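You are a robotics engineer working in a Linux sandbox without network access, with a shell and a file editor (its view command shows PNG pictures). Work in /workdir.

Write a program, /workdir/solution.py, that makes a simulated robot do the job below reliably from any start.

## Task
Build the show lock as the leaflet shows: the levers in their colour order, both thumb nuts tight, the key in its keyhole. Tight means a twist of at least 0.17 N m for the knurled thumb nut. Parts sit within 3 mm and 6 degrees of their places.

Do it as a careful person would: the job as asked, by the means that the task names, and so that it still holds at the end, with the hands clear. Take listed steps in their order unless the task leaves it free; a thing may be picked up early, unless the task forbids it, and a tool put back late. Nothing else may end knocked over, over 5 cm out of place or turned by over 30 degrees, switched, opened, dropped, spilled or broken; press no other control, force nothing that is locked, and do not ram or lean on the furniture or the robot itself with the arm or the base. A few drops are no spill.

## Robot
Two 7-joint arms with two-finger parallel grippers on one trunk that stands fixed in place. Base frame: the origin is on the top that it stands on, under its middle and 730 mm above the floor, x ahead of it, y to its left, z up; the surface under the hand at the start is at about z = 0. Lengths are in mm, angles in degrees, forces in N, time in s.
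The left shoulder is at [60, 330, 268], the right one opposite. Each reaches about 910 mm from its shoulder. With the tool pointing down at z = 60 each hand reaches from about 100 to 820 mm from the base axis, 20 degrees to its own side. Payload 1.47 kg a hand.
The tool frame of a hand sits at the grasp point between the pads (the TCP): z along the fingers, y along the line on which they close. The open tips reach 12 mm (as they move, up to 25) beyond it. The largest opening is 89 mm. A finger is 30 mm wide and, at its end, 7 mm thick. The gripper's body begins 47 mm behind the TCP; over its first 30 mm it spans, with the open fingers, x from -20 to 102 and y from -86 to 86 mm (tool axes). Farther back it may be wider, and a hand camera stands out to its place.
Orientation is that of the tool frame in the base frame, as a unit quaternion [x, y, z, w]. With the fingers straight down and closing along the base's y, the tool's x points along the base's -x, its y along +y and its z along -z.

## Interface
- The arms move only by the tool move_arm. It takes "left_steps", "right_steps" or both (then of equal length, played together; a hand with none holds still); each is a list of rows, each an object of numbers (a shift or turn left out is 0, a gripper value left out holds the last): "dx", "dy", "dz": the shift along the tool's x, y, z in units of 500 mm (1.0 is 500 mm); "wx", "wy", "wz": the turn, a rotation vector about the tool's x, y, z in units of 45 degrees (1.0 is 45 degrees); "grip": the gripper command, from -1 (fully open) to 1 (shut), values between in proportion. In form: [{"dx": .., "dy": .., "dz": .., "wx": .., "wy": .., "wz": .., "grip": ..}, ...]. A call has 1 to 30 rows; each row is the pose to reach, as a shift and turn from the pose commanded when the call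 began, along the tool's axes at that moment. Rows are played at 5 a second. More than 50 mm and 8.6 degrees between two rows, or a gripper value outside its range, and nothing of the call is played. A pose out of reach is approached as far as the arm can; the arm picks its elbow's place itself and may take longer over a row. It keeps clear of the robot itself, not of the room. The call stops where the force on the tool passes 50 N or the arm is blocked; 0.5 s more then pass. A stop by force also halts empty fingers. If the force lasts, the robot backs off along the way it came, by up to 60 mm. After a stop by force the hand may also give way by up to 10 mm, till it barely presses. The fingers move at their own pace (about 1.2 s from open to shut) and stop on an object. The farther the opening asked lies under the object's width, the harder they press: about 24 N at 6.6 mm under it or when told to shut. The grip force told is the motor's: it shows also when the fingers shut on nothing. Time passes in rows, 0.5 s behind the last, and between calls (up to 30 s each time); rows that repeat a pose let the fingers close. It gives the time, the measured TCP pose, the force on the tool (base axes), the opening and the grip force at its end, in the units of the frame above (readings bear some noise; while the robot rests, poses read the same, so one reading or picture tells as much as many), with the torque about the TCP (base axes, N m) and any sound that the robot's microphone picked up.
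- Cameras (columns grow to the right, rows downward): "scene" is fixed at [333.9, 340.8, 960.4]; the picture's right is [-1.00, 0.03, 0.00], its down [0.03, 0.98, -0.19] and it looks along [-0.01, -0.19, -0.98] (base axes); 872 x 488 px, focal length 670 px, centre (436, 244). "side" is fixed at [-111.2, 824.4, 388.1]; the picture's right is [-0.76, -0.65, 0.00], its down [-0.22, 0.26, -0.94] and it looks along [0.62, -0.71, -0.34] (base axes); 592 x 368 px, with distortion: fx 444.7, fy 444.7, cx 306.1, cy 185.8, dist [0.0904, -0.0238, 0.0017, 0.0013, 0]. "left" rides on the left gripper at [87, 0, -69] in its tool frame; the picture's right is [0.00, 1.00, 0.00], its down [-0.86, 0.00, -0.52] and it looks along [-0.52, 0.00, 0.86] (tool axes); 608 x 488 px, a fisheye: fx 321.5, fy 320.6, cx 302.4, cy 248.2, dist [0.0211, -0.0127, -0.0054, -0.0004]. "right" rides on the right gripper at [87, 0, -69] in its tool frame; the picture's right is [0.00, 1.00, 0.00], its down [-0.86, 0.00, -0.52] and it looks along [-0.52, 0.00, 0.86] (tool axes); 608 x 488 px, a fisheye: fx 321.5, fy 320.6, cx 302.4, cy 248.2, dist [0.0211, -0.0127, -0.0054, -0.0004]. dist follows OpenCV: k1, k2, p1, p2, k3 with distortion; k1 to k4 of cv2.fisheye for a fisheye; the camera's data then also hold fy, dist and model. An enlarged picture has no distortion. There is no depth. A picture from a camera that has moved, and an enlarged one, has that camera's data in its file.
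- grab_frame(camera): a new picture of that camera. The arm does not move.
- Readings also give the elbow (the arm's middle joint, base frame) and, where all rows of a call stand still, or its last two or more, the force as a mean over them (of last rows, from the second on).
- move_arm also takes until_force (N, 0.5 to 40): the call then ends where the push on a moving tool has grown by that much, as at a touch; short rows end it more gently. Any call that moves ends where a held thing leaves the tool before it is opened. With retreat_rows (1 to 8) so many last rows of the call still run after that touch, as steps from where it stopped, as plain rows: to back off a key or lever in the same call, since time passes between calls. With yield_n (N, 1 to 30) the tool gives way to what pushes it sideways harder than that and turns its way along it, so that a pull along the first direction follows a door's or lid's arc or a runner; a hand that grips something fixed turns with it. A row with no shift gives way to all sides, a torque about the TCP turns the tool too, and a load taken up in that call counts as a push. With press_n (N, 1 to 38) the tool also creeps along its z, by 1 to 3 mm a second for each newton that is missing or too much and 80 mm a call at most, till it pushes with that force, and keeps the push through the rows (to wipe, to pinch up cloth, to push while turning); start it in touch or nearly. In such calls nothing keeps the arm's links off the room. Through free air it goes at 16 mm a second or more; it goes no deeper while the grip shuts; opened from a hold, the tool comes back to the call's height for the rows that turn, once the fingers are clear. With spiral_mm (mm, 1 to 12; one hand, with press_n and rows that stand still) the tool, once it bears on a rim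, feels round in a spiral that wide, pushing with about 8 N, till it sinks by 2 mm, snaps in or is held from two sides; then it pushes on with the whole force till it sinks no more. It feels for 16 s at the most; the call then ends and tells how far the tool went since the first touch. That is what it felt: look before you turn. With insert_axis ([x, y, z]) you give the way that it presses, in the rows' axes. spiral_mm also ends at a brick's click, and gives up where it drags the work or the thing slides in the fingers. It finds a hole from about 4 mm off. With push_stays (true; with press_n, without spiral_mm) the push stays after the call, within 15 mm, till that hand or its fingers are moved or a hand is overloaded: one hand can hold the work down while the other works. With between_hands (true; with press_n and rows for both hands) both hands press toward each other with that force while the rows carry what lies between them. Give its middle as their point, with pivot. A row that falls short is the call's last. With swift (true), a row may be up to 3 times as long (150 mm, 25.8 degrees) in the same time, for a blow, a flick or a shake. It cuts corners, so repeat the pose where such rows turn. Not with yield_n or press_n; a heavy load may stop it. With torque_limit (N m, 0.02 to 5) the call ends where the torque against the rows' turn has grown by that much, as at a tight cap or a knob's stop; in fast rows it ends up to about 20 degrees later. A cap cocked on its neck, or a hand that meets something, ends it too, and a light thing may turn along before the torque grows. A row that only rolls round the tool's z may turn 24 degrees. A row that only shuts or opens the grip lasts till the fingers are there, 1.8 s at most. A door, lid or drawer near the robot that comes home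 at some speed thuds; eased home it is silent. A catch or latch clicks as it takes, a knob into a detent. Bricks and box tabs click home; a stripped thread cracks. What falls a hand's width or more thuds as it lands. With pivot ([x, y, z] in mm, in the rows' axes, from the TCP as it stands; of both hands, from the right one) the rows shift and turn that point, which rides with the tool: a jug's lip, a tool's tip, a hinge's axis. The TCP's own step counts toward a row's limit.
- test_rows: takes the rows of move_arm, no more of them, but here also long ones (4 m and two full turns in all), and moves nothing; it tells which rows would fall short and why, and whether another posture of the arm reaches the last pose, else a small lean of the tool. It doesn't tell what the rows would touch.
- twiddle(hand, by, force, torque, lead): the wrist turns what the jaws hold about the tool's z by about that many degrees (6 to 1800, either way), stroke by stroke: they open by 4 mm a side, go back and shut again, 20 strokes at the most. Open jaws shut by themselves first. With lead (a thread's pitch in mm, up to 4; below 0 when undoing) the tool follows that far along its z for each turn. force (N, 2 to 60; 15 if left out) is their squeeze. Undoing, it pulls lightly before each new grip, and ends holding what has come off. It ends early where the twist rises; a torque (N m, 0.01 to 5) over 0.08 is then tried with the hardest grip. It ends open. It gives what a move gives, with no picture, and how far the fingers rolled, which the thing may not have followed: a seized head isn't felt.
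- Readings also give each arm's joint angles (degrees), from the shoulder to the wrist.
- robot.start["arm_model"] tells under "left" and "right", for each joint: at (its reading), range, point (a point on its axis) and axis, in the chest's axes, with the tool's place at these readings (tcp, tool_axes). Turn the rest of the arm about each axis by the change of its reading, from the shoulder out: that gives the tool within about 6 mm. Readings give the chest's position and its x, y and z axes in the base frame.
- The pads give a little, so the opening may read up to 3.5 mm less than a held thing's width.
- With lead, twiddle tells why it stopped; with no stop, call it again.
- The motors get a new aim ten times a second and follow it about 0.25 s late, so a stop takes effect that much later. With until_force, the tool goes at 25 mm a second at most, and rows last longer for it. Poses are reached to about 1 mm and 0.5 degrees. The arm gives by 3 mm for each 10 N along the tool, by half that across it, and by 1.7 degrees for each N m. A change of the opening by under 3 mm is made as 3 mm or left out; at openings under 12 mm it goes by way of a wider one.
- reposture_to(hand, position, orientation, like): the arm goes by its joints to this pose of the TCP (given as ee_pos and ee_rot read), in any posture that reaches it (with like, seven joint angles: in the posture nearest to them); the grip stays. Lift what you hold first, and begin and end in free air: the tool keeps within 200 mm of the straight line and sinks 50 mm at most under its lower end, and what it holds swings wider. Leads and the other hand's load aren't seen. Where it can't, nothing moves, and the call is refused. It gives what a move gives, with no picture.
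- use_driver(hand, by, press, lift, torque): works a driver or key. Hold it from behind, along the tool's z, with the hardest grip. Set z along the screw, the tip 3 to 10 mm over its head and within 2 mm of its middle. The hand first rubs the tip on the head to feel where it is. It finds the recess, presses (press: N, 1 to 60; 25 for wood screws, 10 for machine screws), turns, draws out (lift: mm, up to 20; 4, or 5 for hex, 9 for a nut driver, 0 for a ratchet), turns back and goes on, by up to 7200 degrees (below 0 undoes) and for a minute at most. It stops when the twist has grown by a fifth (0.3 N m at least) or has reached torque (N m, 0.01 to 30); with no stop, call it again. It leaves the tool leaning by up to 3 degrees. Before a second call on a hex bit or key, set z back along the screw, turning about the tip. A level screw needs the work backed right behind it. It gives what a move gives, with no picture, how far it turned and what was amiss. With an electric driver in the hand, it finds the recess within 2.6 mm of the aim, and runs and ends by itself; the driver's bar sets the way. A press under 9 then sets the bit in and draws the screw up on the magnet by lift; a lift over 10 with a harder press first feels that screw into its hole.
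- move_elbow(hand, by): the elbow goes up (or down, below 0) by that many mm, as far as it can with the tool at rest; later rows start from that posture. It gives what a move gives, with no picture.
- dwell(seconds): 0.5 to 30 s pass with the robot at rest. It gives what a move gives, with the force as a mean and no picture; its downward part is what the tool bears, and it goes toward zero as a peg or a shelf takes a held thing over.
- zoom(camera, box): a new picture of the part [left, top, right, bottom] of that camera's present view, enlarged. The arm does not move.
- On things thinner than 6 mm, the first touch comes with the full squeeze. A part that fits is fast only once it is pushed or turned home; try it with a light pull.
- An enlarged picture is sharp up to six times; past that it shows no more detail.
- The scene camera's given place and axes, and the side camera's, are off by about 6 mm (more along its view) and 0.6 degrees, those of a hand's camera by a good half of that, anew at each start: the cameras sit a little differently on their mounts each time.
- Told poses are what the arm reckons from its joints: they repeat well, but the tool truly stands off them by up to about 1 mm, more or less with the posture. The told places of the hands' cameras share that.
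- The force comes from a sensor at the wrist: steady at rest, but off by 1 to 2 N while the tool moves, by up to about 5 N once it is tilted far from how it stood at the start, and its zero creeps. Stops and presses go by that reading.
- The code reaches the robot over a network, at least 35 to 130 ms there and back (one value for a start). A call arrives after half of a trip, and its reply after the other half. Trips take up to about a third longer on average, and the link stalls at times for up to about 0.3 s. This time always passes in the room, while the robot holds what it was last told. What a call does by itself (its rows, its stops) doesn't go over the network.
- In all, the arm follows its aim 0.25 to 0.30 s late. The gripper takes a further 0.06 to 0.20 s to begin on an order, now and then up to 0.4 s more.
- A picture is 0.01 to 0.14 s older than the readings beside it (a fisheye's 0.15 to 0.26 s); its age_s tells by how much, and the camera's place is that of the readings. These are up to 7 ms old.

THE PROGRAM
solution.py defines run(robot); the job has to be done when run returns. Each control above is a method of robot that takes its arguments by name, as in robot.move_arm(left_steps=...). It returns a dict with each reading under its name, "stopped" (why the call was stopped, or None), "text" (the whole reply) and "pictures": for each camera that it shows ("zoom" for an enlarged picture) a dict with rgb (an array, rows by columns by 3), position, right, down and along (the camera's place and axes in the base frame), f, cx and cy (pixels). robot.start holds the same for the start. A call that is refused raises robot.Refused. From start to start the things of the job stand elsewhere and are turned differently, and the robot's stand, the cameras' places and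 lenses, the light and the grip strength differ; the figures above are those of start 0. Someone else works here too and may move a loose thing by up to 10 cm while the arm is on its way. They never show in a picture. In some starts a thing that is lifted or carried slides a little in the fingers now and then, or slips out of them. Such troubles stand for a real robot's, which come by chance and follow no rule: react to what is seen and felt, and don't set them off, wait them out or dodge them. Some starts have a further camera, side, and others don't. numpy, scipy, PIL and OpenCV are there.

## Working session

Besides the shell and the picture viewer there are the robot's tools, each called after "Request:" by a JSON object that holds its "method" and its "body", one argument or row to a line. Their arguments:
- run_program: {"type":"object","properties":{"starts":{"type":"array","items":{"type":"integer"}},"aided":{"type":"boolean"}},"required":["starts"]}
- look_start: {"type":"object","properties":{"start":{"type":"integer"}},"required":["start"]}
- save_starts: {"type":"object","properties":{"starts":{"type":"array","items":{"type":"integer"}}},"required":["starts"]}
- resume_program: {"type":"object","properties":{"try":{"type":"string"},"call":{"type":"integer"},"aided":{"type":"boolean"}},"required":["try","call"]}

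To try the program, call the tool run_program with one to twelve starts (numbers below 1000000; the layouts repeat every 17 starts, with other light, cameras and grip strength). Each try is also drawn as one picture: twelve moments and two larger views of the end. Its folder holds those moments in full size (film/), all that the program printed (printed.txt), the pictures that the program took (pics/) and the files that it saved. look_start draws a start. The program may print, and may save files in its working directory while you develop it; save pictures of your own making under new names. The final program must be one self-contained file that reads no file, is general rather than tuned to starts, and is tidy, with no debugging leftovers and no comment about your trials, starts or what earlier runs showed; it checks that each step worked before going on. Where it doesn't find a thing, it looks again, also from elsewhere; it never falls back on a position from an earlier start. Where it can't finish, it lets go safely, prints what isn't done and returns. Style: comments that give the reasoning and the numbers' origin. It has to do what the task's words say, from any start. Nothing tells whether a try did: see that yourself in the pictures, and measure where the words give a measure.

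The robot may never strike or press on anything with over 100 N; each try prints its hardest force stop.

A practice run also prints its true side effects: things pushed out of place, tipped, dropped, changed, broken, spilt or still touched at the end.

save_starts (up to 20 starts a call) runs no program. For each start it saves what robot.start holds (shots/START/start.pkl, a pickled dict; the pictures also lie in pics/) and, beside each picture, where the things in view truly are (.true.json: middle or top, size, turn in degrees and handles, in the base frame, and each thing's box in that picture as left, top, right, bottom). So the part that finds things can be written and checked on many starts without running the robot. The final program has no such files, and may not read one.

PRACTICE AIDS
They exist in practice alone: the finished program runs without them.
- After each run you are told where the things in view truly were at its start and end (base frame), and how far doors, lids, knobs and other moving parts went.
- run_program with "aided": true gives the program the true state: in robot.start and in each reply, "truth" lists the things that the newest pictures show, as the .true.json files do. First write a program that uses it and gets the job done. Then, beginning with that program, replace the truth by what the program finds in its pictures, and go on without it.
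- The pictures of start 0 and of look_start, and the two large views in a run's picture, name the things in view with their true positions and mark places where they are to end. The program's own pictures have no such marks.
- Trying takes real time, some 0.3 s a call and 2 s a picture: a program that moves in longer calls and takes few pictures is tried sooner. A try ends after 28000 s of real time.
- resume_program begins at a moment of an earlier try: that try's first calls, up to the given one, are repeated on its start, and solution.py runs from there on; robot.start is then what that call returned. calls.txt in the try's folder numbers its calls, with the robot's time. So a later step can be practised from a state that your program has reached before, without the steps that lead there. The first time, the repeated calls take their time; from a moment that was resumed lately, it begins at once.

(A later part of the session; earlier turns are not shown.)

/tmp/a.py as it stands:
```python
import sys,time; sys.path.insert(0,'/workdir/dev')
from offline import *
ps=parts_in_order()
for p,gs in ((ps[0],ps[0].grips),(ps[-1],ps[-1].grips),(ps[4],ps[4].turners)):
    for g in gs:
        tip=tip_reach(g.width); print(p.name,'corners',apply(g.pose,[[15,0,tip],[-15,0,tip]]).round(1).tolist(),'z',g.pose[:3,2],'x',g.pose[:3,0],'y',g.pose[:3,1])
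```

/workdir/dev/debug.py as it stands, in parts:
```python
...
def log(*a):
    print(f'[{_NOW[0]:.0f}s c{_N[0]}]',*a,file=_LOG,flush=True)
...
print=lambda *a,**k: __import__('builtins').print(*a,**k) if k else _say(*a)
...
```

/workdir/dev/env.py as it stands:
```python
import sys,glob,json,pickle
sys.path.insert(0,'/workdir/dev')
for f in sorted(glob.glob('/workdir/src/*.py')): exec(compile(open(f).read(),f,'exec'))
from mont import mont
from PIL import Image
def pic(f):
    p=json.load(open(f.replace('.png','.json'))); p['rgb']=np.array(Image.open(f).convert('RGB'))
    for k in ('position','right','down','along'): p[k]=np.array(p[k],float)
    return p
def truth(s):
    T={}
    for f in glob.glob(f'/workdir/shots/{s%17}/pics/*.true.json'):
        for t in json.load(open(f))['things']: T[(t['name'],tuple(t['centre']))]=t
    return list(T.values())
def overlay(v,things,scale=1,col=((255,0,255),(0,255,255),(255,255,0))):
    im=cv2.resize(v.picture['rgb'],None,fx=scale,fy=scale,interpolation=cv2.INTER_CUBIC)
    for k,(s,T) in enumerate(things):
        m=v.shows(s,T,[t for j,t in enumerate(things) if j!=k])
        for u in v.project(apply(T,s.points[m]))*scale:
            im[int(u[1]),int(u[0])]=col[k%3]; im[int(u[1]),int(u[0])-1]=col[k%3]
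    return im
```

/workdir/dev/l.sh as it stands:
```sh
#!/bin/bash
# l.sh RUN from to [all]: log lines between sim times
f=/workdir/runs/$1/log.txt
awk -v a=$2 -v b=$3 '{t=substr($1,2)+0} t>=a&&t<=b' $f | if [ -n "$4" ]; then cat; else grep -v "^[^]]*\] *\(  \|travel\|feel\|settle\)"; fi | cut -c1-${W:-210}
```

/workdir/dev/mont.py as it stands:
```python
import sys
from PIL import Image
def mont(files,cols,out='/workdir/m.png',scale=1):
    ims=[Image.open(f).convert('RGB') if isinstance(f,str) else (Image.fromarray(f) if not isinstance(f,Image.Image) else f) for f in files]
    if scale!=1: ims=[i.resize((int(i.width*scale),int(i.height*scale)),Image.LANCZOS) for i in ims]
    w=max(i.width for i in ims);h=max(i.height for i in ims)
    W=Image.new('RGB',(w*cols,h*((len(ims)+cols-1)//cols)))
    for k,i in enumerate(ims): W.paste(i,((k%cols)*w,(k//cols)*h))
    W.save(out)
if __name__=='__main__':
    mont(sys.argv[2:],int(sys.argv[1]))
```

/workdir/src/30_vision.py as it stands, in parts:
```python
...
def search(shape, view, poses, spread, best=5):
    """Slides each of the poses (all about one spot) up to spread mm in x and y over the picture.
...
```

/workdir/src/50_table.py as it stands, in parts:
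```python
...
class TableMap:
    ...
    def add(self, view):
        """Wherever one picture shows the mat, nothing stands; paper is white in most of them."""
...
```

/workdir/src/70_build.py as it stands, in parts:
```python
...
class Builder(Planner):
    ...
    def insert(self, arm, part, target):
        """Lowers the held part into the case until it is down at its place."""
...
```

```bash
cd /workdir; python3 - <<'EOF'
import glob,re,collections
c=collections.Counter(); n=0
for f in sorted(glob.glob('runs/0*/log.txt')):
    run=f.split('/')[1]
    if not '013'<=run[:3]<='020' or run[:3] in('016','017'): continue
    part=None; ev=[]; last=''; k=0; seen=set()
    for l in open(f):
        m=re.search(r'plan === (\w+)',l)
        if m: part=m[1]; seen.add(part)
        if 'left the tool' in l: ev.append(f'{part}:OUT')
        if 'TROUBLE' in l and 'slid too far' in l: ev.append(f'{part}:slid')
    n+=1
    for e in ev: c[e]+=1
    for p in seen: c['n '+p]+=1
    if ev: print(run,ev[:6])
print(n,sorted(c.items()))
EOF
```

```text
013_start13 ['nut:OUT', 'nut:OUT']
014_start14 ['latch:slid', 'latch:slid', 'latch:slid']
014_start2 ['follower:OUT']
014_start8 ['follower:slid']
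015_start1 ['latch:OUT', 'follower:OUT', 'follower:OUT', 'follower:slid']
015_start10 ['follower:slid']
015_start12 ['red:OUT']
015_start6 ['latch:OUT']
015_start8 ['bolt:OUT']
018_start11 ['nut:slid']
018_start12 ['follower:OUT', 'follower:OUT']
018_start13 ['bolt:OUT']
018_start16 ['red:slid']
018_start8 ['collar:OUT']
019_start35 ['key:OUT', 'key:OUT', 'key:OUT']
019_start37 ['latch:OUT', 'latch:OUT']
019_start39 ['purple:OUT']
019_start46 ['bolt:OUT', 'bolt:OUT', 'sleeve:slid']
020_start51 ['green:OUT', 'green:OUT']
020_start53 ['latch:OUT']
020_start54 ['red:OUT', 'red:OUT']
020_start55 ['red:OUT', 'red:OUT', 'red:OUT']
020_start58 ['follower:slid']
020_start63 ['bolt:OUT']
020_start64 ['latch:OUT', 'follower:slid', 'gold:OUT', 'gold:OUT']
020_start67 ['green:OUT', 'green:OUT']
55 [('bolt:OUT', 5), ('collar:OUT', 1), ('follower:OUT', 5), ('follower:slid', 5), ('gold:OUT', 2), ('green:OUT', 4), ('key:OUT', 3), ('latch:OUT', 6), ('latch:slid', 3), ('n blue', 37), ('n bolt', 46), ('n collar', 28), ('n cover', 27), ('n follower', 45), ('n gold', 35), ('n green', 33), ('n key', 23), ('n latch', 52), ('n nut', 26), ('n purple', 31), ('n red', 44), ('n sleeve', 45), ('nut:OUT', 2), ('nut:slid', 1), ('purple:OUT', 1), ('red:OUT', 6), ('red:slid', 1), ('sleeve:slid', 1)]
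```

```bash
cd /workdir; for a in "56 855 970" "64 613 1460" "51 781 940"; do set -- $a; echo "== $1"; W=170 dev/l.sh 020_start$1 $2 $3 | grep "plan\|TROUBLE\|find \|DROP\|free_pl" | grep -v "NONE$" | sed 's/ lever//g; s/=== //; s/cost //' | cut -c1-150 | head -26; done; W=250 dev/l.sh 020_start56 895 906 all | cut -c1-200;  W=250 dev/l.sh 020_start51 878 888 all | cut -c1-200
```

```text
== 56
[855s c527] PRINT DROP purple mid
[859s c530] install TROUBLE the part has slipped out of the fingers
[886s c551] find purple (423.7,139.0,5.4 y-30.9 l11.7)
[886s c553] plan purple (423.7,139.0,5.4 y-30.9 l11.7) right 6.6 gap 40.0 pick [ 53. 592.  26. -83.   0.   0.   0.] RELAY w30
[904s c562] fall_short TROUBLE the right arm has fallen short of its goal
[915s c569] plan purple (423.8,138.5,5.4 y-31.0 l11.8) right 6.6 gap 40.0 pick [ 53. 592.  26.  97.   0.  -0.   0.] RELAY w30
[935s c579] fall_short TROUBLE the right arm has fallen short of its goal
[946s c586] plan purple (423.7,139.2,5.5 y-31.5 l11.7) right 9.8 gap 40.0 pick [ 52. 594.  30. -83.  -0. -25.  -0.] RELAY w30
[966s c596] fall_short TROUBLE the right arm has fallen short of its goal
== 64
[613s c400] PRINT DROP red lift
[617s c403] install TROUBLE the part has slipped out of the fingers
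[663s c419] find red (533.7,219.9,6.2 y-101.6 l23.3)
[663s c422] plan_drag red (533.7,219.9,6.2 y-101.6 l23.3) to (533.7,319.9,6.2 y-101.6 l23.3) left 1.9 (534.2,217.9,40.4 y-90.0 l180.0)
[701s c442] find red (535.6,264.2,4.3 y-100.4 l15.8)
[701s c445] plan_drag red (535.6,264.2,4.3 y-100.4 l15.8) to (527.9,293.2,4.3 y-100.4 l15.8) left 1.9 (536.0,262.3,36.7 y-90.0 l180.0)
[737s c464] find red (529.0,284.1,4.4 y-94.4 l12.8)
[737s c467] plan_drag red (529.0,284.1,4.4 y-94.4 l12.8) to (544.6,342.1,4.4 y-94.4 l12.8) left 1.7 (529.5,282.3,35.9 y30.0 l180.0)
[778s c490] find red (529.8,284.5,4.2 y-94.7 l12.5)
[778s c493] plan_drag red (529.8,284.5,4.2 y-94.7 l12.5) to (545.3,342.5,4.2 y-94.7 l12.5) left 1.9 (530.2,282.7,35.7 y-90.0 l180.0)
[819s c513] find red (540.6,322.1,0.0 y-94.9 l0.0)
[819s c515] plan red (540.6,322.1,0.0 y-94.9 l0.0) left 7.1 gap 68.5 pick [ -1. 476.  22.  -4.  -0.   0.   0.] RELAY w58.5
[848s c530] free_place (399.8,320.0,0.0 y180.0 l0.0)(399.8,320.0,0.0 y180.0 l0.0)
[865s c537] plan red (399.8,320.0,0.0 y180.0 l0.0) left 10.3 gap 40.0 pick [ -2. 313.  25.   2.  -0.   0.   0.] place [-54. 266.  52.  55.]
[908s c568] plan blue (486.8,115.1,18.0 y0.2 l0.0) left 3.8 gap 40.0 pick [ -25.  502.   42. -154.    0.    0.   -0.] place [-54. 266.  53.  55.]
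[955s c598] plan gold (487.4,11.0,18.1 y0.2 l0.0) left 2.8 gap 40.0 pick [ -35.  555.   42. -145.    0.   -0.    0.] place [-54. 266.  56.  55.]
[983s c612] PRINT DROP gold mid
[987s c615] install TROUBLE the part has slipped out of the fingers
[1022s c638] find gold (404.8,12.1,5.6 y27.6 l13.7)
[1022s c641] plan_drag gold (404.8,12.1,5.6 y27.6 l13.7) to (397.0,41.1,5.6 y27.6 l13.7) left 2.6 (420.2,19.6,35.9 y-30.0 l180.0)
[1056s c660] find gold (403.4,15.2,5.2 y28.8 l12.4)
[1064s c666] plan_drag gold (403.4,15.2,5.2 y28.8 l12.4) to (399.5,29.6,5.2 y28.8 l12.4) left 1.7 (404.9,16.7,36.3 y-0.0 l180.0)
[1099s c689] find gold (403.0,16.4,5.0 y29.3 l11.9)
[1099s c692] plan_drag gold (403.0,16.4,5.0 y29.3 l11.9) to (381.8,37.6,5.0 y29.3 l11.9) left 2.1 (404.5,17.9,36.0 y180.0 l180.0)
[1145s c717] find gold (401.3,18.5,0.0 y26.5 l0.0)
[1145s c719] plan gold (401.3,18.5,0.0 y26.5 l0.0) left 7.5 gap 40.0 pick [-41. 467.  26.  67.  -0.   0.  -0.] RELAY w30
== 51
[781s c483] PRINT DROP green mid
[785s c486] install TROUBLE the part has slipped out of the fingers
[798s c498] find green (466.5,172.4,7.6 y9.9 l3.4)
[813s c505] plan_drag green (466.5,172.4,7.6 y9.9 l3.4) to (436.5,172.4,7.6 y9.9 l3.4) right 1.8 (468.4,173.1,36.3 y-0.0 l180.0)
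[862s c533] find green (438.2,171.6,8.4 y9.9 l0.3)
[862s c535] plan green (438.2,171.6,8.4 y9.9 l0.3) right 12.0 gap 68.5 pick [ 53. 628.  30.  47.  -0.  -0.   0.] RELAY w58.5
[886s c545] fall_short TROUBLE the right arm has fallen short of its goal
[898s c552] plan green (438.0,171.8,8.3 y9.8 l0.2) right 12.8 gap 68.5 pick [  53.  625.   30. -133.   -0.    0.    0.] RELAY w58.5
[918s c562] install TROUBLE the fingers do not hold the green as they should
[924s c567] plan green (437.9,171.5,8.3 y9.9 l0.3) right 20.3 gap 68.5 pick [  53.  628.   30. -133.   -0.   -0.   -0.] RELAY w58.5
[896s c555] travel right [ 53. 592. 140. -83.] J [54. 28. -1. 93.  1. 59. 82.] elbow [ 170. -181.  501.]
[897s c557]   fit LEVER 0.96 (423.8,138.5,5.4 y-31.0 l11.8)
[902s c560] feel left -0.01 off [ 0.29 -0.4  -0.01 -0.06 -0.1   0.05] F [0.2, -0.2, 0.2]
[904s c562] fall_short TROUBLE the right arm has fallen short of its goal
[904s c562] PRINT Another attempt is needed: the right arm has fallen short of its goal.
[878s c538] travel right [ 53. 628. 144.  47.] J [ 27.  41.  37.  80. -26.  67. -32.] elbow [ 245. -200.  461.]
[879s c540]   fit LEVER 0.96 (438.0,171.8,8.3 y9.8 l0.2)
[884s c543] feel left 0.45 off [ 0.38 -0.51  0.46  0.64 -0.2   0.43] F [0.4, 0.3, 1.5]
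[886s c545] fall_short TROUBLE the right arm has fallen short of its goal
[886s c545] PRINT Another attempt is needed: the right arm has fallen short of its goal.
```

```bash
cd /workdir; grep "heard" runs/020_start64/log.txt | cut -c1-150; W=120 dev/l.sh 020_start64 640 830 all | grep "travel" | awk '$0~/ [0-9][0-9]\. +-?[0-9]+\.\] J/' | cut -c1-80; W=170 dev/l.sh 020_start64 1145 1460 | grep "plan\|TROUBLE\|find \|DROP\|free_pl" | grep -v "NONE$" | sed 's/ lever//g; s/=== //; s/cost //' | cut -c1-150; python3 -c "
import sys; sys.path.insert(0,'dev')
from env import *
print([t for t in truth(13) if 'rack' in t['name']][0])"
```

```text
[777s c487] travel left [ -2. 514.  96.  34.] J [ 5. 30. -8. 97. 14. 72. 22.] el
[818s c510] travel left [  -6.  448.   91. -127.] J [ -1.   4.  11. 140. -37.  3
[1145s c717] find gold (401.3,18.5,0.0 y26.5 l0.0)
[1145s c719] plan gold (401.3,18.5,0.0 y26.5 l0.0) left 7.5 gap 40.0 pick [-41. 467.  26.  67.  -0.   0.  -0.] RELAY w30
[1173s c734] free_place (380.1,40.2,0.0 y60.0 l0.0)(380.1,40.2,0.0 y60.0 l0.0)
[1209s c755] find gold (378.8,39.5,0.0 y62.1 l0.0)
[1209s c757] plan gold (378.8,39.5,0.0 y62.1 l0.0) left 10.5 gap 40.0 pick [-39. 426.  25. -79.   0.   0.   0.] place [-54. 266.  58.  55.]
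[1257s c789] plan green (486.6,166.9,18.2 y0.2 l0.0) left 4.4 gap 40.0 pick [ -20.  482.   42. -160.   -0.   -0.   -0.] place [-54. 266.  59.  55.]
[1307s c822] plan purple (487.1,62.9,18.1 y0.2 l0.1) left 3.3 gap 40.0 pick [ -30.  527.   42. -149.    0.   -0.    0.] place [-54. 266.  62.  55.]
[1336s c838] PRINT DROP purple lift
[1340s c841] install TROUBLE the part has slipped out of the fingers
[1362s c858] find purple (501.0,49.0,7.6 y1.1 l0.6)
[1362s c861] plan_drag purple (501.0,49.0,7.6 y1.1 l0.6) to (515.5,45.1,7.6 y1.1 l0.6) left 3.9 (502.9,49.3,35.5 y180.0 l180.0)
[1405s c885] find purple (512.5,45.2,7.8 y0.6 l0.1)
[1405s c887] plan purple (512.5,45.2,7.8 y0.6 l0.1) left 12.1 gap 68.5 pick [-32. 535.  30. -57.  -0.   0.   0.] RELAY w58.5
[1419s c894] install TROUBLE the fingers met something above the purple
[1424s c898] plan purple (512.0,45.2,8.0 y0.6 l0.1) left 18.6 gap 40.0 pick [ -31.  557.   33. -149.   -0.    0.    0.] place [-54. 266.  64.  55.]
[1437s c905] install TROUBLE the fingers met something above the purple
[1442s c909] plan purple (512.0,45.4,8.1 y0.5 l0.1) left 26.6 gap 40.0 pick [ -31.  557.   33. -149.   -0.    0.    0.] place [-54. 266.  64.  55.]
[1451s c916] install TROUBLE the fingers met something above the purpleTraceback (most recent call last):
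  File "<string>", line 4, in <module>
    print([t for t in truth(13) if 'rack' in t['name']][0])
          ~~~~~~~~~~~~~~~~~~~~~~~~~~~~~~~~~~~~~~~~~~~~~^^^
IndexError: list index out of range
```

View /workdir/runs/020_start64/film.png

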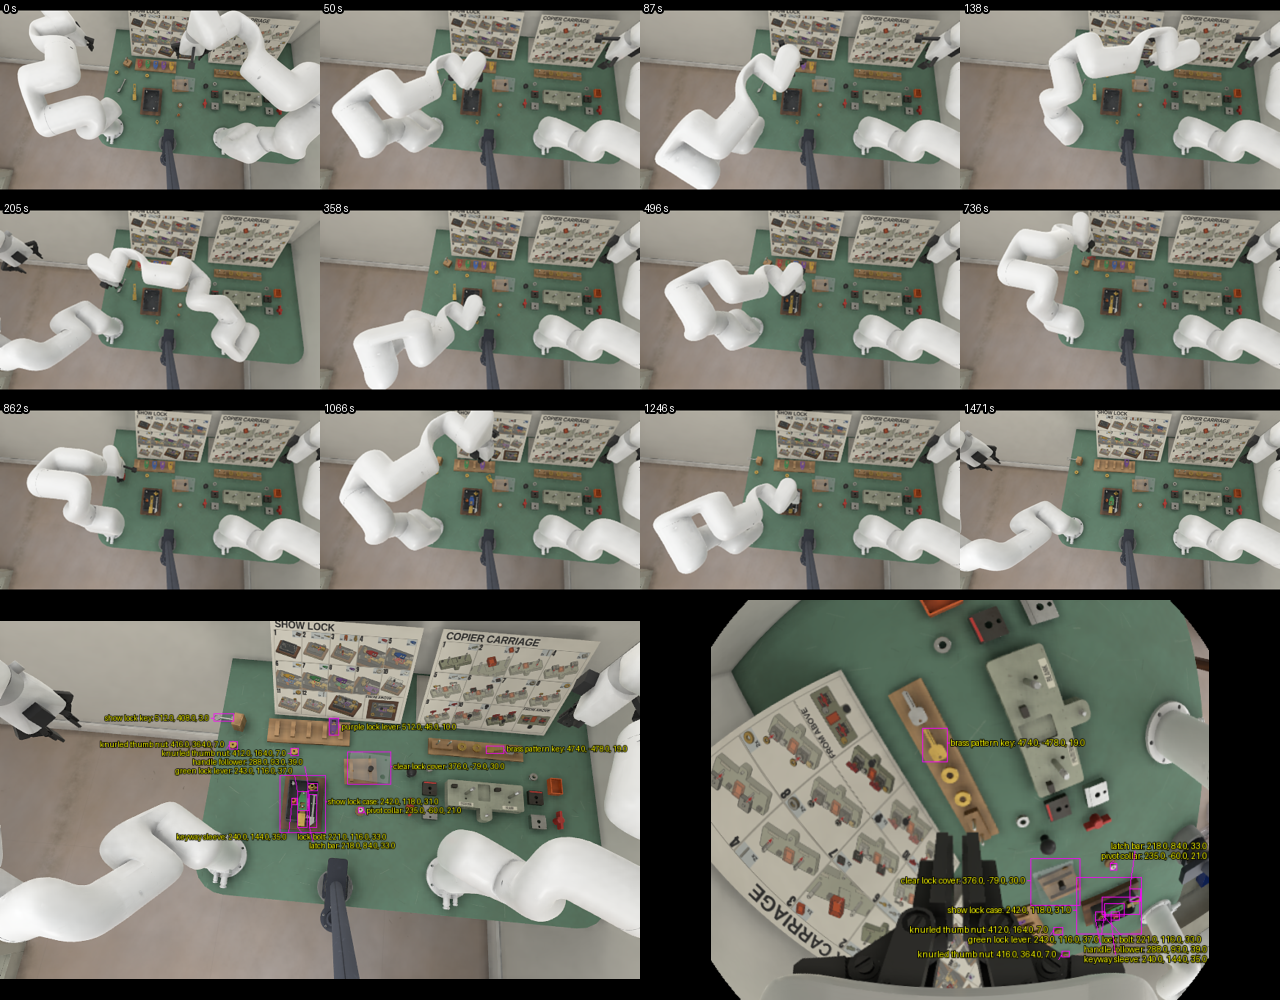

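```bash
cd /workdir; wc -l src/*.py; cat dev/build.sh
```

```text
    32 src/00_head.py
    62 src/10_geometry.py
   182 src/20_shapes.py
    74 src/25_parts.py
   186 src/30_vision.py
    34 src/35_colour.py
   289 src/40_arm.py
   147 src/45_job.py
   213 src/50_table.py
   357 src/60_bench.py
   213 src/65_plan.py
   396 src/70_build.py
  2185 total
#!/bin/bash
cd /workdir; cat src/*.py > solution.py
for a in "$@"; do cat dev/$a.py >> solution.py; done
python3 -m py_compile solution.py && rm -rf __pycache__ && wc -l solution.py
```

```bash
cd /workdir; cat src/70_build.py
```

```text
# ---------------------------------------------------------------------------------------
# Building
# ---------------------------------------------------------------------------------------

TWIST = 0.2    # N m; a little more than the 0.17 asked for
ATTEMPTS = 30  # for each part; fewer if the same thing keeps going wrong


def misplacement(part, T):
    """How far (mm, degrees) a pose in the case is from the part's place."""
    centre = part.shape.centre
    spin = wrap(yaw_of(T) - yaw_of(part.seat), part.period) if part.period else 0
    return np.linalg.norm(apply(T, centre) - apply(part.seat, centre)), np.hypot(spin, lean_of(T))


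def in_place(part, T):
    """The task allows 3 mm and 6 degrees; a quarter of that is left for errors of measuring."""
    distance, turn = misplacement(part, T)
    return distance < 2.25 and turn < 4.5


def on_its_way(part, T):
    """Whether a part at this pose in the case can be got home without lifting it again."""
    if part.shape is LATCH:
        return (np.abs(between(part.seat @ pose(8), T)) < (10, 2.5, 2.5, 8, 5, 5)).all()
    if part.shape is NUT:
        return lean_of(T) < 10 and (np.abs((T - part.seat)[:3, 3]) < (2.5, 2.5, 16)).all()
    if part.shape is LEVER:
        return (np.abs(between(part.seat @ pose(-21), T @ pose(-21))) < (2, 2, 1.5, 5, 5, 12)).all()
    return in_place(part, T)


class Builder(Planner):
    # --- handling

    def check_grip(self, arm, part, grip):
        # The pads give, so the opening may read up to 3.5 mm less than the width.
        if not max(grip.width - 4.5, 1) < arm.gap < grip.width + 2.5:
            raise Trouble(f"the fingers do not hold the {part.name} as they should")

    def reach_down(self, arm, part, T):
        arm.move(T @ pose(z=-50))
        if arm.feel(T @ pose(z=-6), stride=5) > 3:
            raise Trouble(f"the fingers met something above the {part.name}")
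        arm.settle(T)

    def come_to(self, part, plan):
        """Hovers by the part and measures it; False if the plan no longer holds."""
        arm, planned = plan.arm, part.pose
        self.use(arm)
        arm.set_gap(plan.gap)
        arm.travel(hover(planned @ plan.grip.pose))
        arm.rest()
        if not self.look_at_loose(arm, part):
            part.pose = None
            return False
        T = part.pose @ plan.grip.pose
        part.failed.append(T)
        return np.abs(between(planned, part.pose)).max() < 12 and self.can_work(arm, part, T, plan.gap)

    def take(self, part, plan):
        arm, grip, T = plan.arm, plan.grip, part.pose @ plan.grip.pose
        part.fumbles += 1
        self.reach_down(arm, part, T)
        low = part.shape.lowest(part.pose)
        if low < 2 and apply(T, hand_points(grip.width))[:, 2].min() < low + 0.5:
            # A thin part leaves no margin for the arm's own error, so the tips feel for the table.
            arm.feel(raised(arm.pose, -1.5), force=3, stride=0.7)
        arm.set_gap(0)
        held = grip._replace(pose=inv(part.pose) @ arm.pose)
        self.check_grip(arm, part, held)
        # A pinch may hide the part, but to be set down elsewhere it need not be measured.
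        with suppress(*[Trouble] * (plan.target is None)):
            held = self.look_at_held(arm, part, held, lifted=False)
        self.held, part.last_seen, part.pose = held, apply(part.pose, part.shape.centre), None
        off, up, away = lift(part, arm.pose)
        arm.run(arm.line(off, 6) + arm.line(up, start=off) + arm.line(away, start=up))
        self.check_grip(arm, part, self.held)
        part.failed.pop()
        part.fumbles = 0

    def drag(self, part, goals):
        """Draws a part along under the shut fingers, whose rubber holds better than its bed."""
        for goal in goals:
            if plan := self.plan_drag(part, goal):
                break
        else:
            part.pose = None
            raise Trouble(f"no arm can get at the {part.name}")
        arm, shift, part.fumbles = plan.arm, goal @ inv(part.pose), 0
        if self.come_to(part, plan):
            T = part.pose @ plan.grip.pose
            part.last_seen, part.pose = apply(goal, part.shape.centre), None
            arm.move(T @ pose(z=-50))
            arm.feel(T @ pose(z=2), stride=5)
            arm.play([arm.pose] * 3 + arm.line(shift @ arm.pose, 4), np.inf, press_n=4)
            self.withdraw(arm)

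    def slide_case(self):
        """Gets the case away from the left foot, close to which neither arm works well."""
        plan, shift = self.plan_slide()
        if plan:
            arm = plan.arm
            arm.set_gap(plan.gap)
            arm.travel(hover(self.case.pose @ plan.grip.pose))
            arm.rest()
            self.measure_case(arm.look())
            self.reach_down(arm, self.case, self.case.pose @ plan.grip.pose)
            arm.set_gap(0)
            self.check_grip(arm, self.case, plan.grip)
            hold, self.case_slid = inv(arm.pose) @ self.case.pose, True
            # It slides at about 11 N.
            arm.feel(pose(*shift) @ arm.pose, force=22, stride=4)
            self.note(self.case, arm.pose @ hold)
            arm.set_gap(plan.gap)
            self.withdraw(arm)
            arm.rest()
            self.measure_case(arm.look())
        self.case_slid = True

    def withdraw(self, arm):
        clear = arm.pose @ pose(z=-30)
        arm.run(arm.line(clear, 10) + arm.line(hover(arm.pose), start=clear))

    def let_go(self, arm, part):
        # The key's bow is 26 mm wide, and must not catch should it turn.
        arm.set_gap(34 if part is self.key else self.held.width + SNUG)
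        self.held = None
        self.withdraw(arm)

    def put_down(self, arm, part):
        T, resting = self.free_place(arm, part)
        tool = T @ self.held.pose
        arm.travel(hover(tool))
        arm.move(raised(tool, 30))
        arm.feel(raised(tool, -1.5), stride=3)
        self.note(part, resting)
        self.let_go(arm, part)

    def measure(self, arm, part, slack):
        """Measures part and case from one spot, so that the camera's errors cancel.

        Low in the case less of the part shows, so there a change within slack counts as none.
        """
        arm.rest()
        self.check_grip(arm, part, self.held)
        seen, corners = self.look_at_held(arm, part, self.held), part.shape.corners
        if np.abs(apply(self.held.pose @ inv(seen.pose), corners) - corners).max() > slack:
            self.held = seen
        slide = between(self.ending.grip.pose, self.held.pose)
        if part is not self.key and (np.abs(slide[[0, 2]]).max() > 4.5 or abs(slide[4]) > 8):
            raise Trouble(f"the {part.name} has slid too far in the fingers")
        self.measure_case(arm.look(), [(part.shape, arm.pose @ inv(self.held.pose))])

    def insert(self, arm, part, target):
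        """Lowers the held part into the case until it is down at its place."""
        def tool(height):
            return self.case.pose @ raised(target, height) @ self.held.pose

        def height():
            return (arm.pose - tool(0))[2, 3]

        above = part.entry - target[2, 3]
        arm.travel(tool(max(above + 45, CARRY - 20 - tool(0)[2, 3])))
        self.measure(arm, part, 0)
        arm.move(tool(above + 15))
        arm.feel(tool(above), stride=4)
        # Fingers that reach below a lever must stop short of the next; it drops the rest.
        end = max(-1.5, 0.5 - apply(self.held.pose, hand_points(self.held.width))[:, 2].min())
        down = max(0, end) + part.snag / 2 + 0.3
        if part.shape is NUT:
            # It slips 5 mm onto its stud before the thread begins.
            end, down = STUD_TOP - 8 - target[2, 3], STUD_TOP - 2 - target[2, 3]
        # Bevels need a firmer push, but that would turn a long part in the fingers.
        push = 10 if part.shape.radius < 25 else 4
        part.failed.append(tool(0))
        # The camera looks along the tool's x, and so judges that direction worst.
        for attempt, (dx, dy) in enumerate(((0, 0), (0, 0), (1, 0), (-1, 0), (0, 1), (0, -1))):
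            self.measure(arm, part, 0.3 if attempt else 1.0)
            arm.settle(pose(*tool(0)[:3, :2] @ (dx, dy)) @ tool(above))
            for force in (4, push, push):
                before = height()
                arm.feel(raised(arm.pose, end - before), force)
                if not end + 2.5 < height() < before - 0.5:
                    break
            if height() < down:
                part.failed.pop()
                return self.check_grip(arm, part, self.held)
            arm.move(raised(arm.pose, above - height()), 8)
        raise Trouble(f"the {part.name} does not go in")

    def push_latch(self, arm, part):
        """Slides the latch home with the edge of the shut fingers."""
        start, home = (self.case.pose @ part.seat @ pushing(self.ending.grip, out)
                       for out in (LATCH_OUT + 5, 0))
        arm.set_gap(0)
        arm.travel(hover(start))
        self.reach_down(arm, part, start)
        arm.feel(home, force=8)
        part.pose = part.seat
        arm.move(start, 10)
        self.withdraw(arm)

    def comb(self, arm, part):
        """Lines up all the levers on the pivot, by closing the fingers to just over their width."""
        def tool():
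            T = self.case.pose @ part.seat @ self.ending.grip.pose
            return raised(T, FLOOR + 3.5 + tip_reach(31) - T[2, 3])

        # 39 mm is all that fits beside the latch. It takes in levers up to 5 degrees out.
        arm.set_gap(39)
        arm.travel(hover(tool()))
        arm.rest()
        self.measure_case(arm.look())
        arm.settle(raised(tool(), RIM - FLOOR))
        arm.feel(raised(arm.pose, FLOOR - RIM), force=3)
        arm.set_gap(31.5)
        arm.set_gap(37)
        part.pose = part.seat
        self.withdraw(arm)

    def tighten(self, arm, part):
        """Runs the nut down its stud, some six turns, until the wrist feels the twist."""
        def twiddle(by, torque):
            return arm.call("twiddle", hand=arm.side, by=by, torque=torque, lead=1.0)["stopped"]

        if not self.held:
            T = self.where(part) @ self.ending.grip.pose
            arm.set_gap(self.ending.grip.width + SLACK)
            arm.travel(hover(T))
            self.reach_down(arm, part, T)
        # From here on the nut must not be lifted, as the case would come along.
        self.held = None
        for _ in range(6):
            if stopped := twiddle(1800, TWIST):
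                break
        if not any(words in (stopped or "") for words in ("torque asked", "too hard")):
            raise Trouble(f"the nut did not get tight ({stopped})")
        # The wrist's reading chatters by about as much as is asked for. One more stroke, up to
        # twice the twist or until the pads slip on the knurl, leaves no doubt.
        twiddle(150, 2 * TWIST)
        self.withdraw(arm)

    # --- the steps of the leaflet

    def bring(self, part):
        """Takes the part into the case, or at least to a better place on the table."""
        if part.pose is None:
            self.find(part)
        T = inv(self.case.pose) @ part.pose
        if self.ending and on_its_way(part, T):
            if part.shape is LEVER and misplacement(part, T)[1] > 5:
                return self.drag(part, [self.case.pose @ part.seat])
            part.pose, part.seated = T, True
            return self.use(self.ending.arm)
        try:
            plan = self.plan(part) if part.fumbles < 3 else None
        except OutOfReach:
            if self.case_slid or any(p.shape is COVER for p in self.done):
                raise
            return self.slide_case()
        if plan is None:
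            return self.drag(part, self.ways_out(part))
        if not self.come_to(part, plan):
            return
        self.take(part, plan)
        if plan.target is None:
            return self.put_down(plan.arm, part)
        self.insert(plan.arm, part, plan.target)
        part.pose, part.seated = plan.target, True
        if part.shape is not NUT:
            self.let_go(plan.arm, part)

    def inspect(self, part):
        """Where the part is in the case, if it can be seen. Bad news has to be seen twice."""
        arm, seen = self.active, None
        arm.rest()
        for _ in chain([None], self.look_round(apply(self.where(part), part.shape.centre), 200)):
            self.measure_case(arm.look())
            found = self.look_at_seated(arm, part)
            if found is not None and (in_place(part, found) or seen is not None):
                return found
            seen = seen if found is None else found
        return seen

    def install(self, part):
        """One attempt at a part; True once it is seen to be in its place."""
        if not part.seated:
            self.bring(part)
        if not part.seated:
            return False
        if part.shape is LATCH:
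            self.push_latch(self.active, part)
        if part.shape is NUT:
            self.tighten(self.active, part)
        # The last lever hides the others, which may have been turned a little meanwhile.
        if part.shape is LEVER and (part is self.levers[-1] or misplacement(part, part.pose)[1] > 2):
            self.comb(self.active, part)
        seen = self.inspect(part)
        if seen is not None and in_place(part, seen):
            part.pose = seen
            return True
        part.last_seen = apply(self.where(part), part.shape.centre)
        if seen is None or part.shape is not NUT:
            part.pose, part.seated = None, False
        raise Trouble(f"the {part.name} is not to be seen in its place")

    def back_off(self, part):
        """Gets the hand up, whatever has happened. It only opens if that drops nothing."""
        arm = self.active
        arm.call("dwell", seconds=1.0)
        if self.held and arm.gap < 1:
            part.last_seen = apply(arm.pose @ inv(self.held.pose), part.shape.centre)
            self.held, part.pose, part.seated = None, None, False
        if not self.held and arm.readings[arm.side + "_grip_force"] > 1:
            arm.set_gap(arm.gap + SNUG)
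        # Close to the robot's own body, a leaning hand may only get out along its fingers.
        for back in (0, 40):
            T = arm.pose @ pose(z=-back)
            with suppress(Trouble):
                if arm.pose[2, 3] < CARRY - 20:
                    arm.run(arm.line(T, 15) + arm.line(raised(T, CARRY - T[2, 3]), 15, T))

    def recover(self, part):
        """Ends with the case found and the hands empty."""
        self.back_off(part)
        if self.case_lost:
            self.find_case()
        if self.held:
            self.put_down(self.active, part)

    def persist(self, action, part):
        """Tries until the action succeeds, starting afresh after any trouble."""
        self.current, troubles, troubled = part, Counter(), False
        for _ in range(ATTEMPTS):
            try:
                if troubled:
                    self.recover(part)
                troubled = False
                if action(part):
                    return
            except Trouble as trouble:
                troubled = True
                troubles[str(trouble)] += 1
                if troubles[str(trouble)] > ATTEMPTS / 5:
                    raise
                print(f"Another attempt is needed: {trouble}.")
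        raise Trouble(f"{ATTEMPTS} attempts at the {part.name} have failed")

    def get_bearings(self, case):
        if case.pose is None:
            self.survey([case], 1)
        if case.pose is None:
            raise Trouble("the case is nowhere to be seen")
        self.use(self.left)
        self.survey([self.block, *self.parts[:-1]], 6)
        # The empty case shows the most edges, so the other camera is calibrated now as well.
        self.use(self.right)
        return True

    def make_room(self, case):
        # With its middle nearer than this, the case's nearest places are at the arms' limits.
        if not self.case_slid and np.linalg.norm(case.pose[:2, 3] - self.left.shoulder[:2]) < 230:
            self.slide_case()
        return True

    def assemble(self):
        for part in self.parts:
            if part not in self.done:
                self.persist(self.install, part)
                self.done.append(part)

    def stand_down(self):
        """Sets down whatever is still held, if need be just where it is, and clears the hands."""
        arm = self.active
        with suppress(Trouble):
            self.recover(self.current)
        with suppress(Trouble):
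            if self.held:
                arm.feel(raised(arm.pose, -arm.pose[2, 3]), stride=5)
                self.let_go(arm, self.current)
        with suppress(Trouble):
            self.park(self.active)


def run(robot):
    builder = Builder(robot)
    try:
        builder.persist(builder.get_bearings, builder.case)
        builder.persist(builder.make_room, builder.case)
        builder.assemble()
        print("The lock is built.")
    except Trouble as trouble:
        missing = ", ".join(part.name for part in builder.parts if part not in builder.done)
        print(f"Giving up: {trouble}. Not done: {missing}.")
    builder.stand_down()
```

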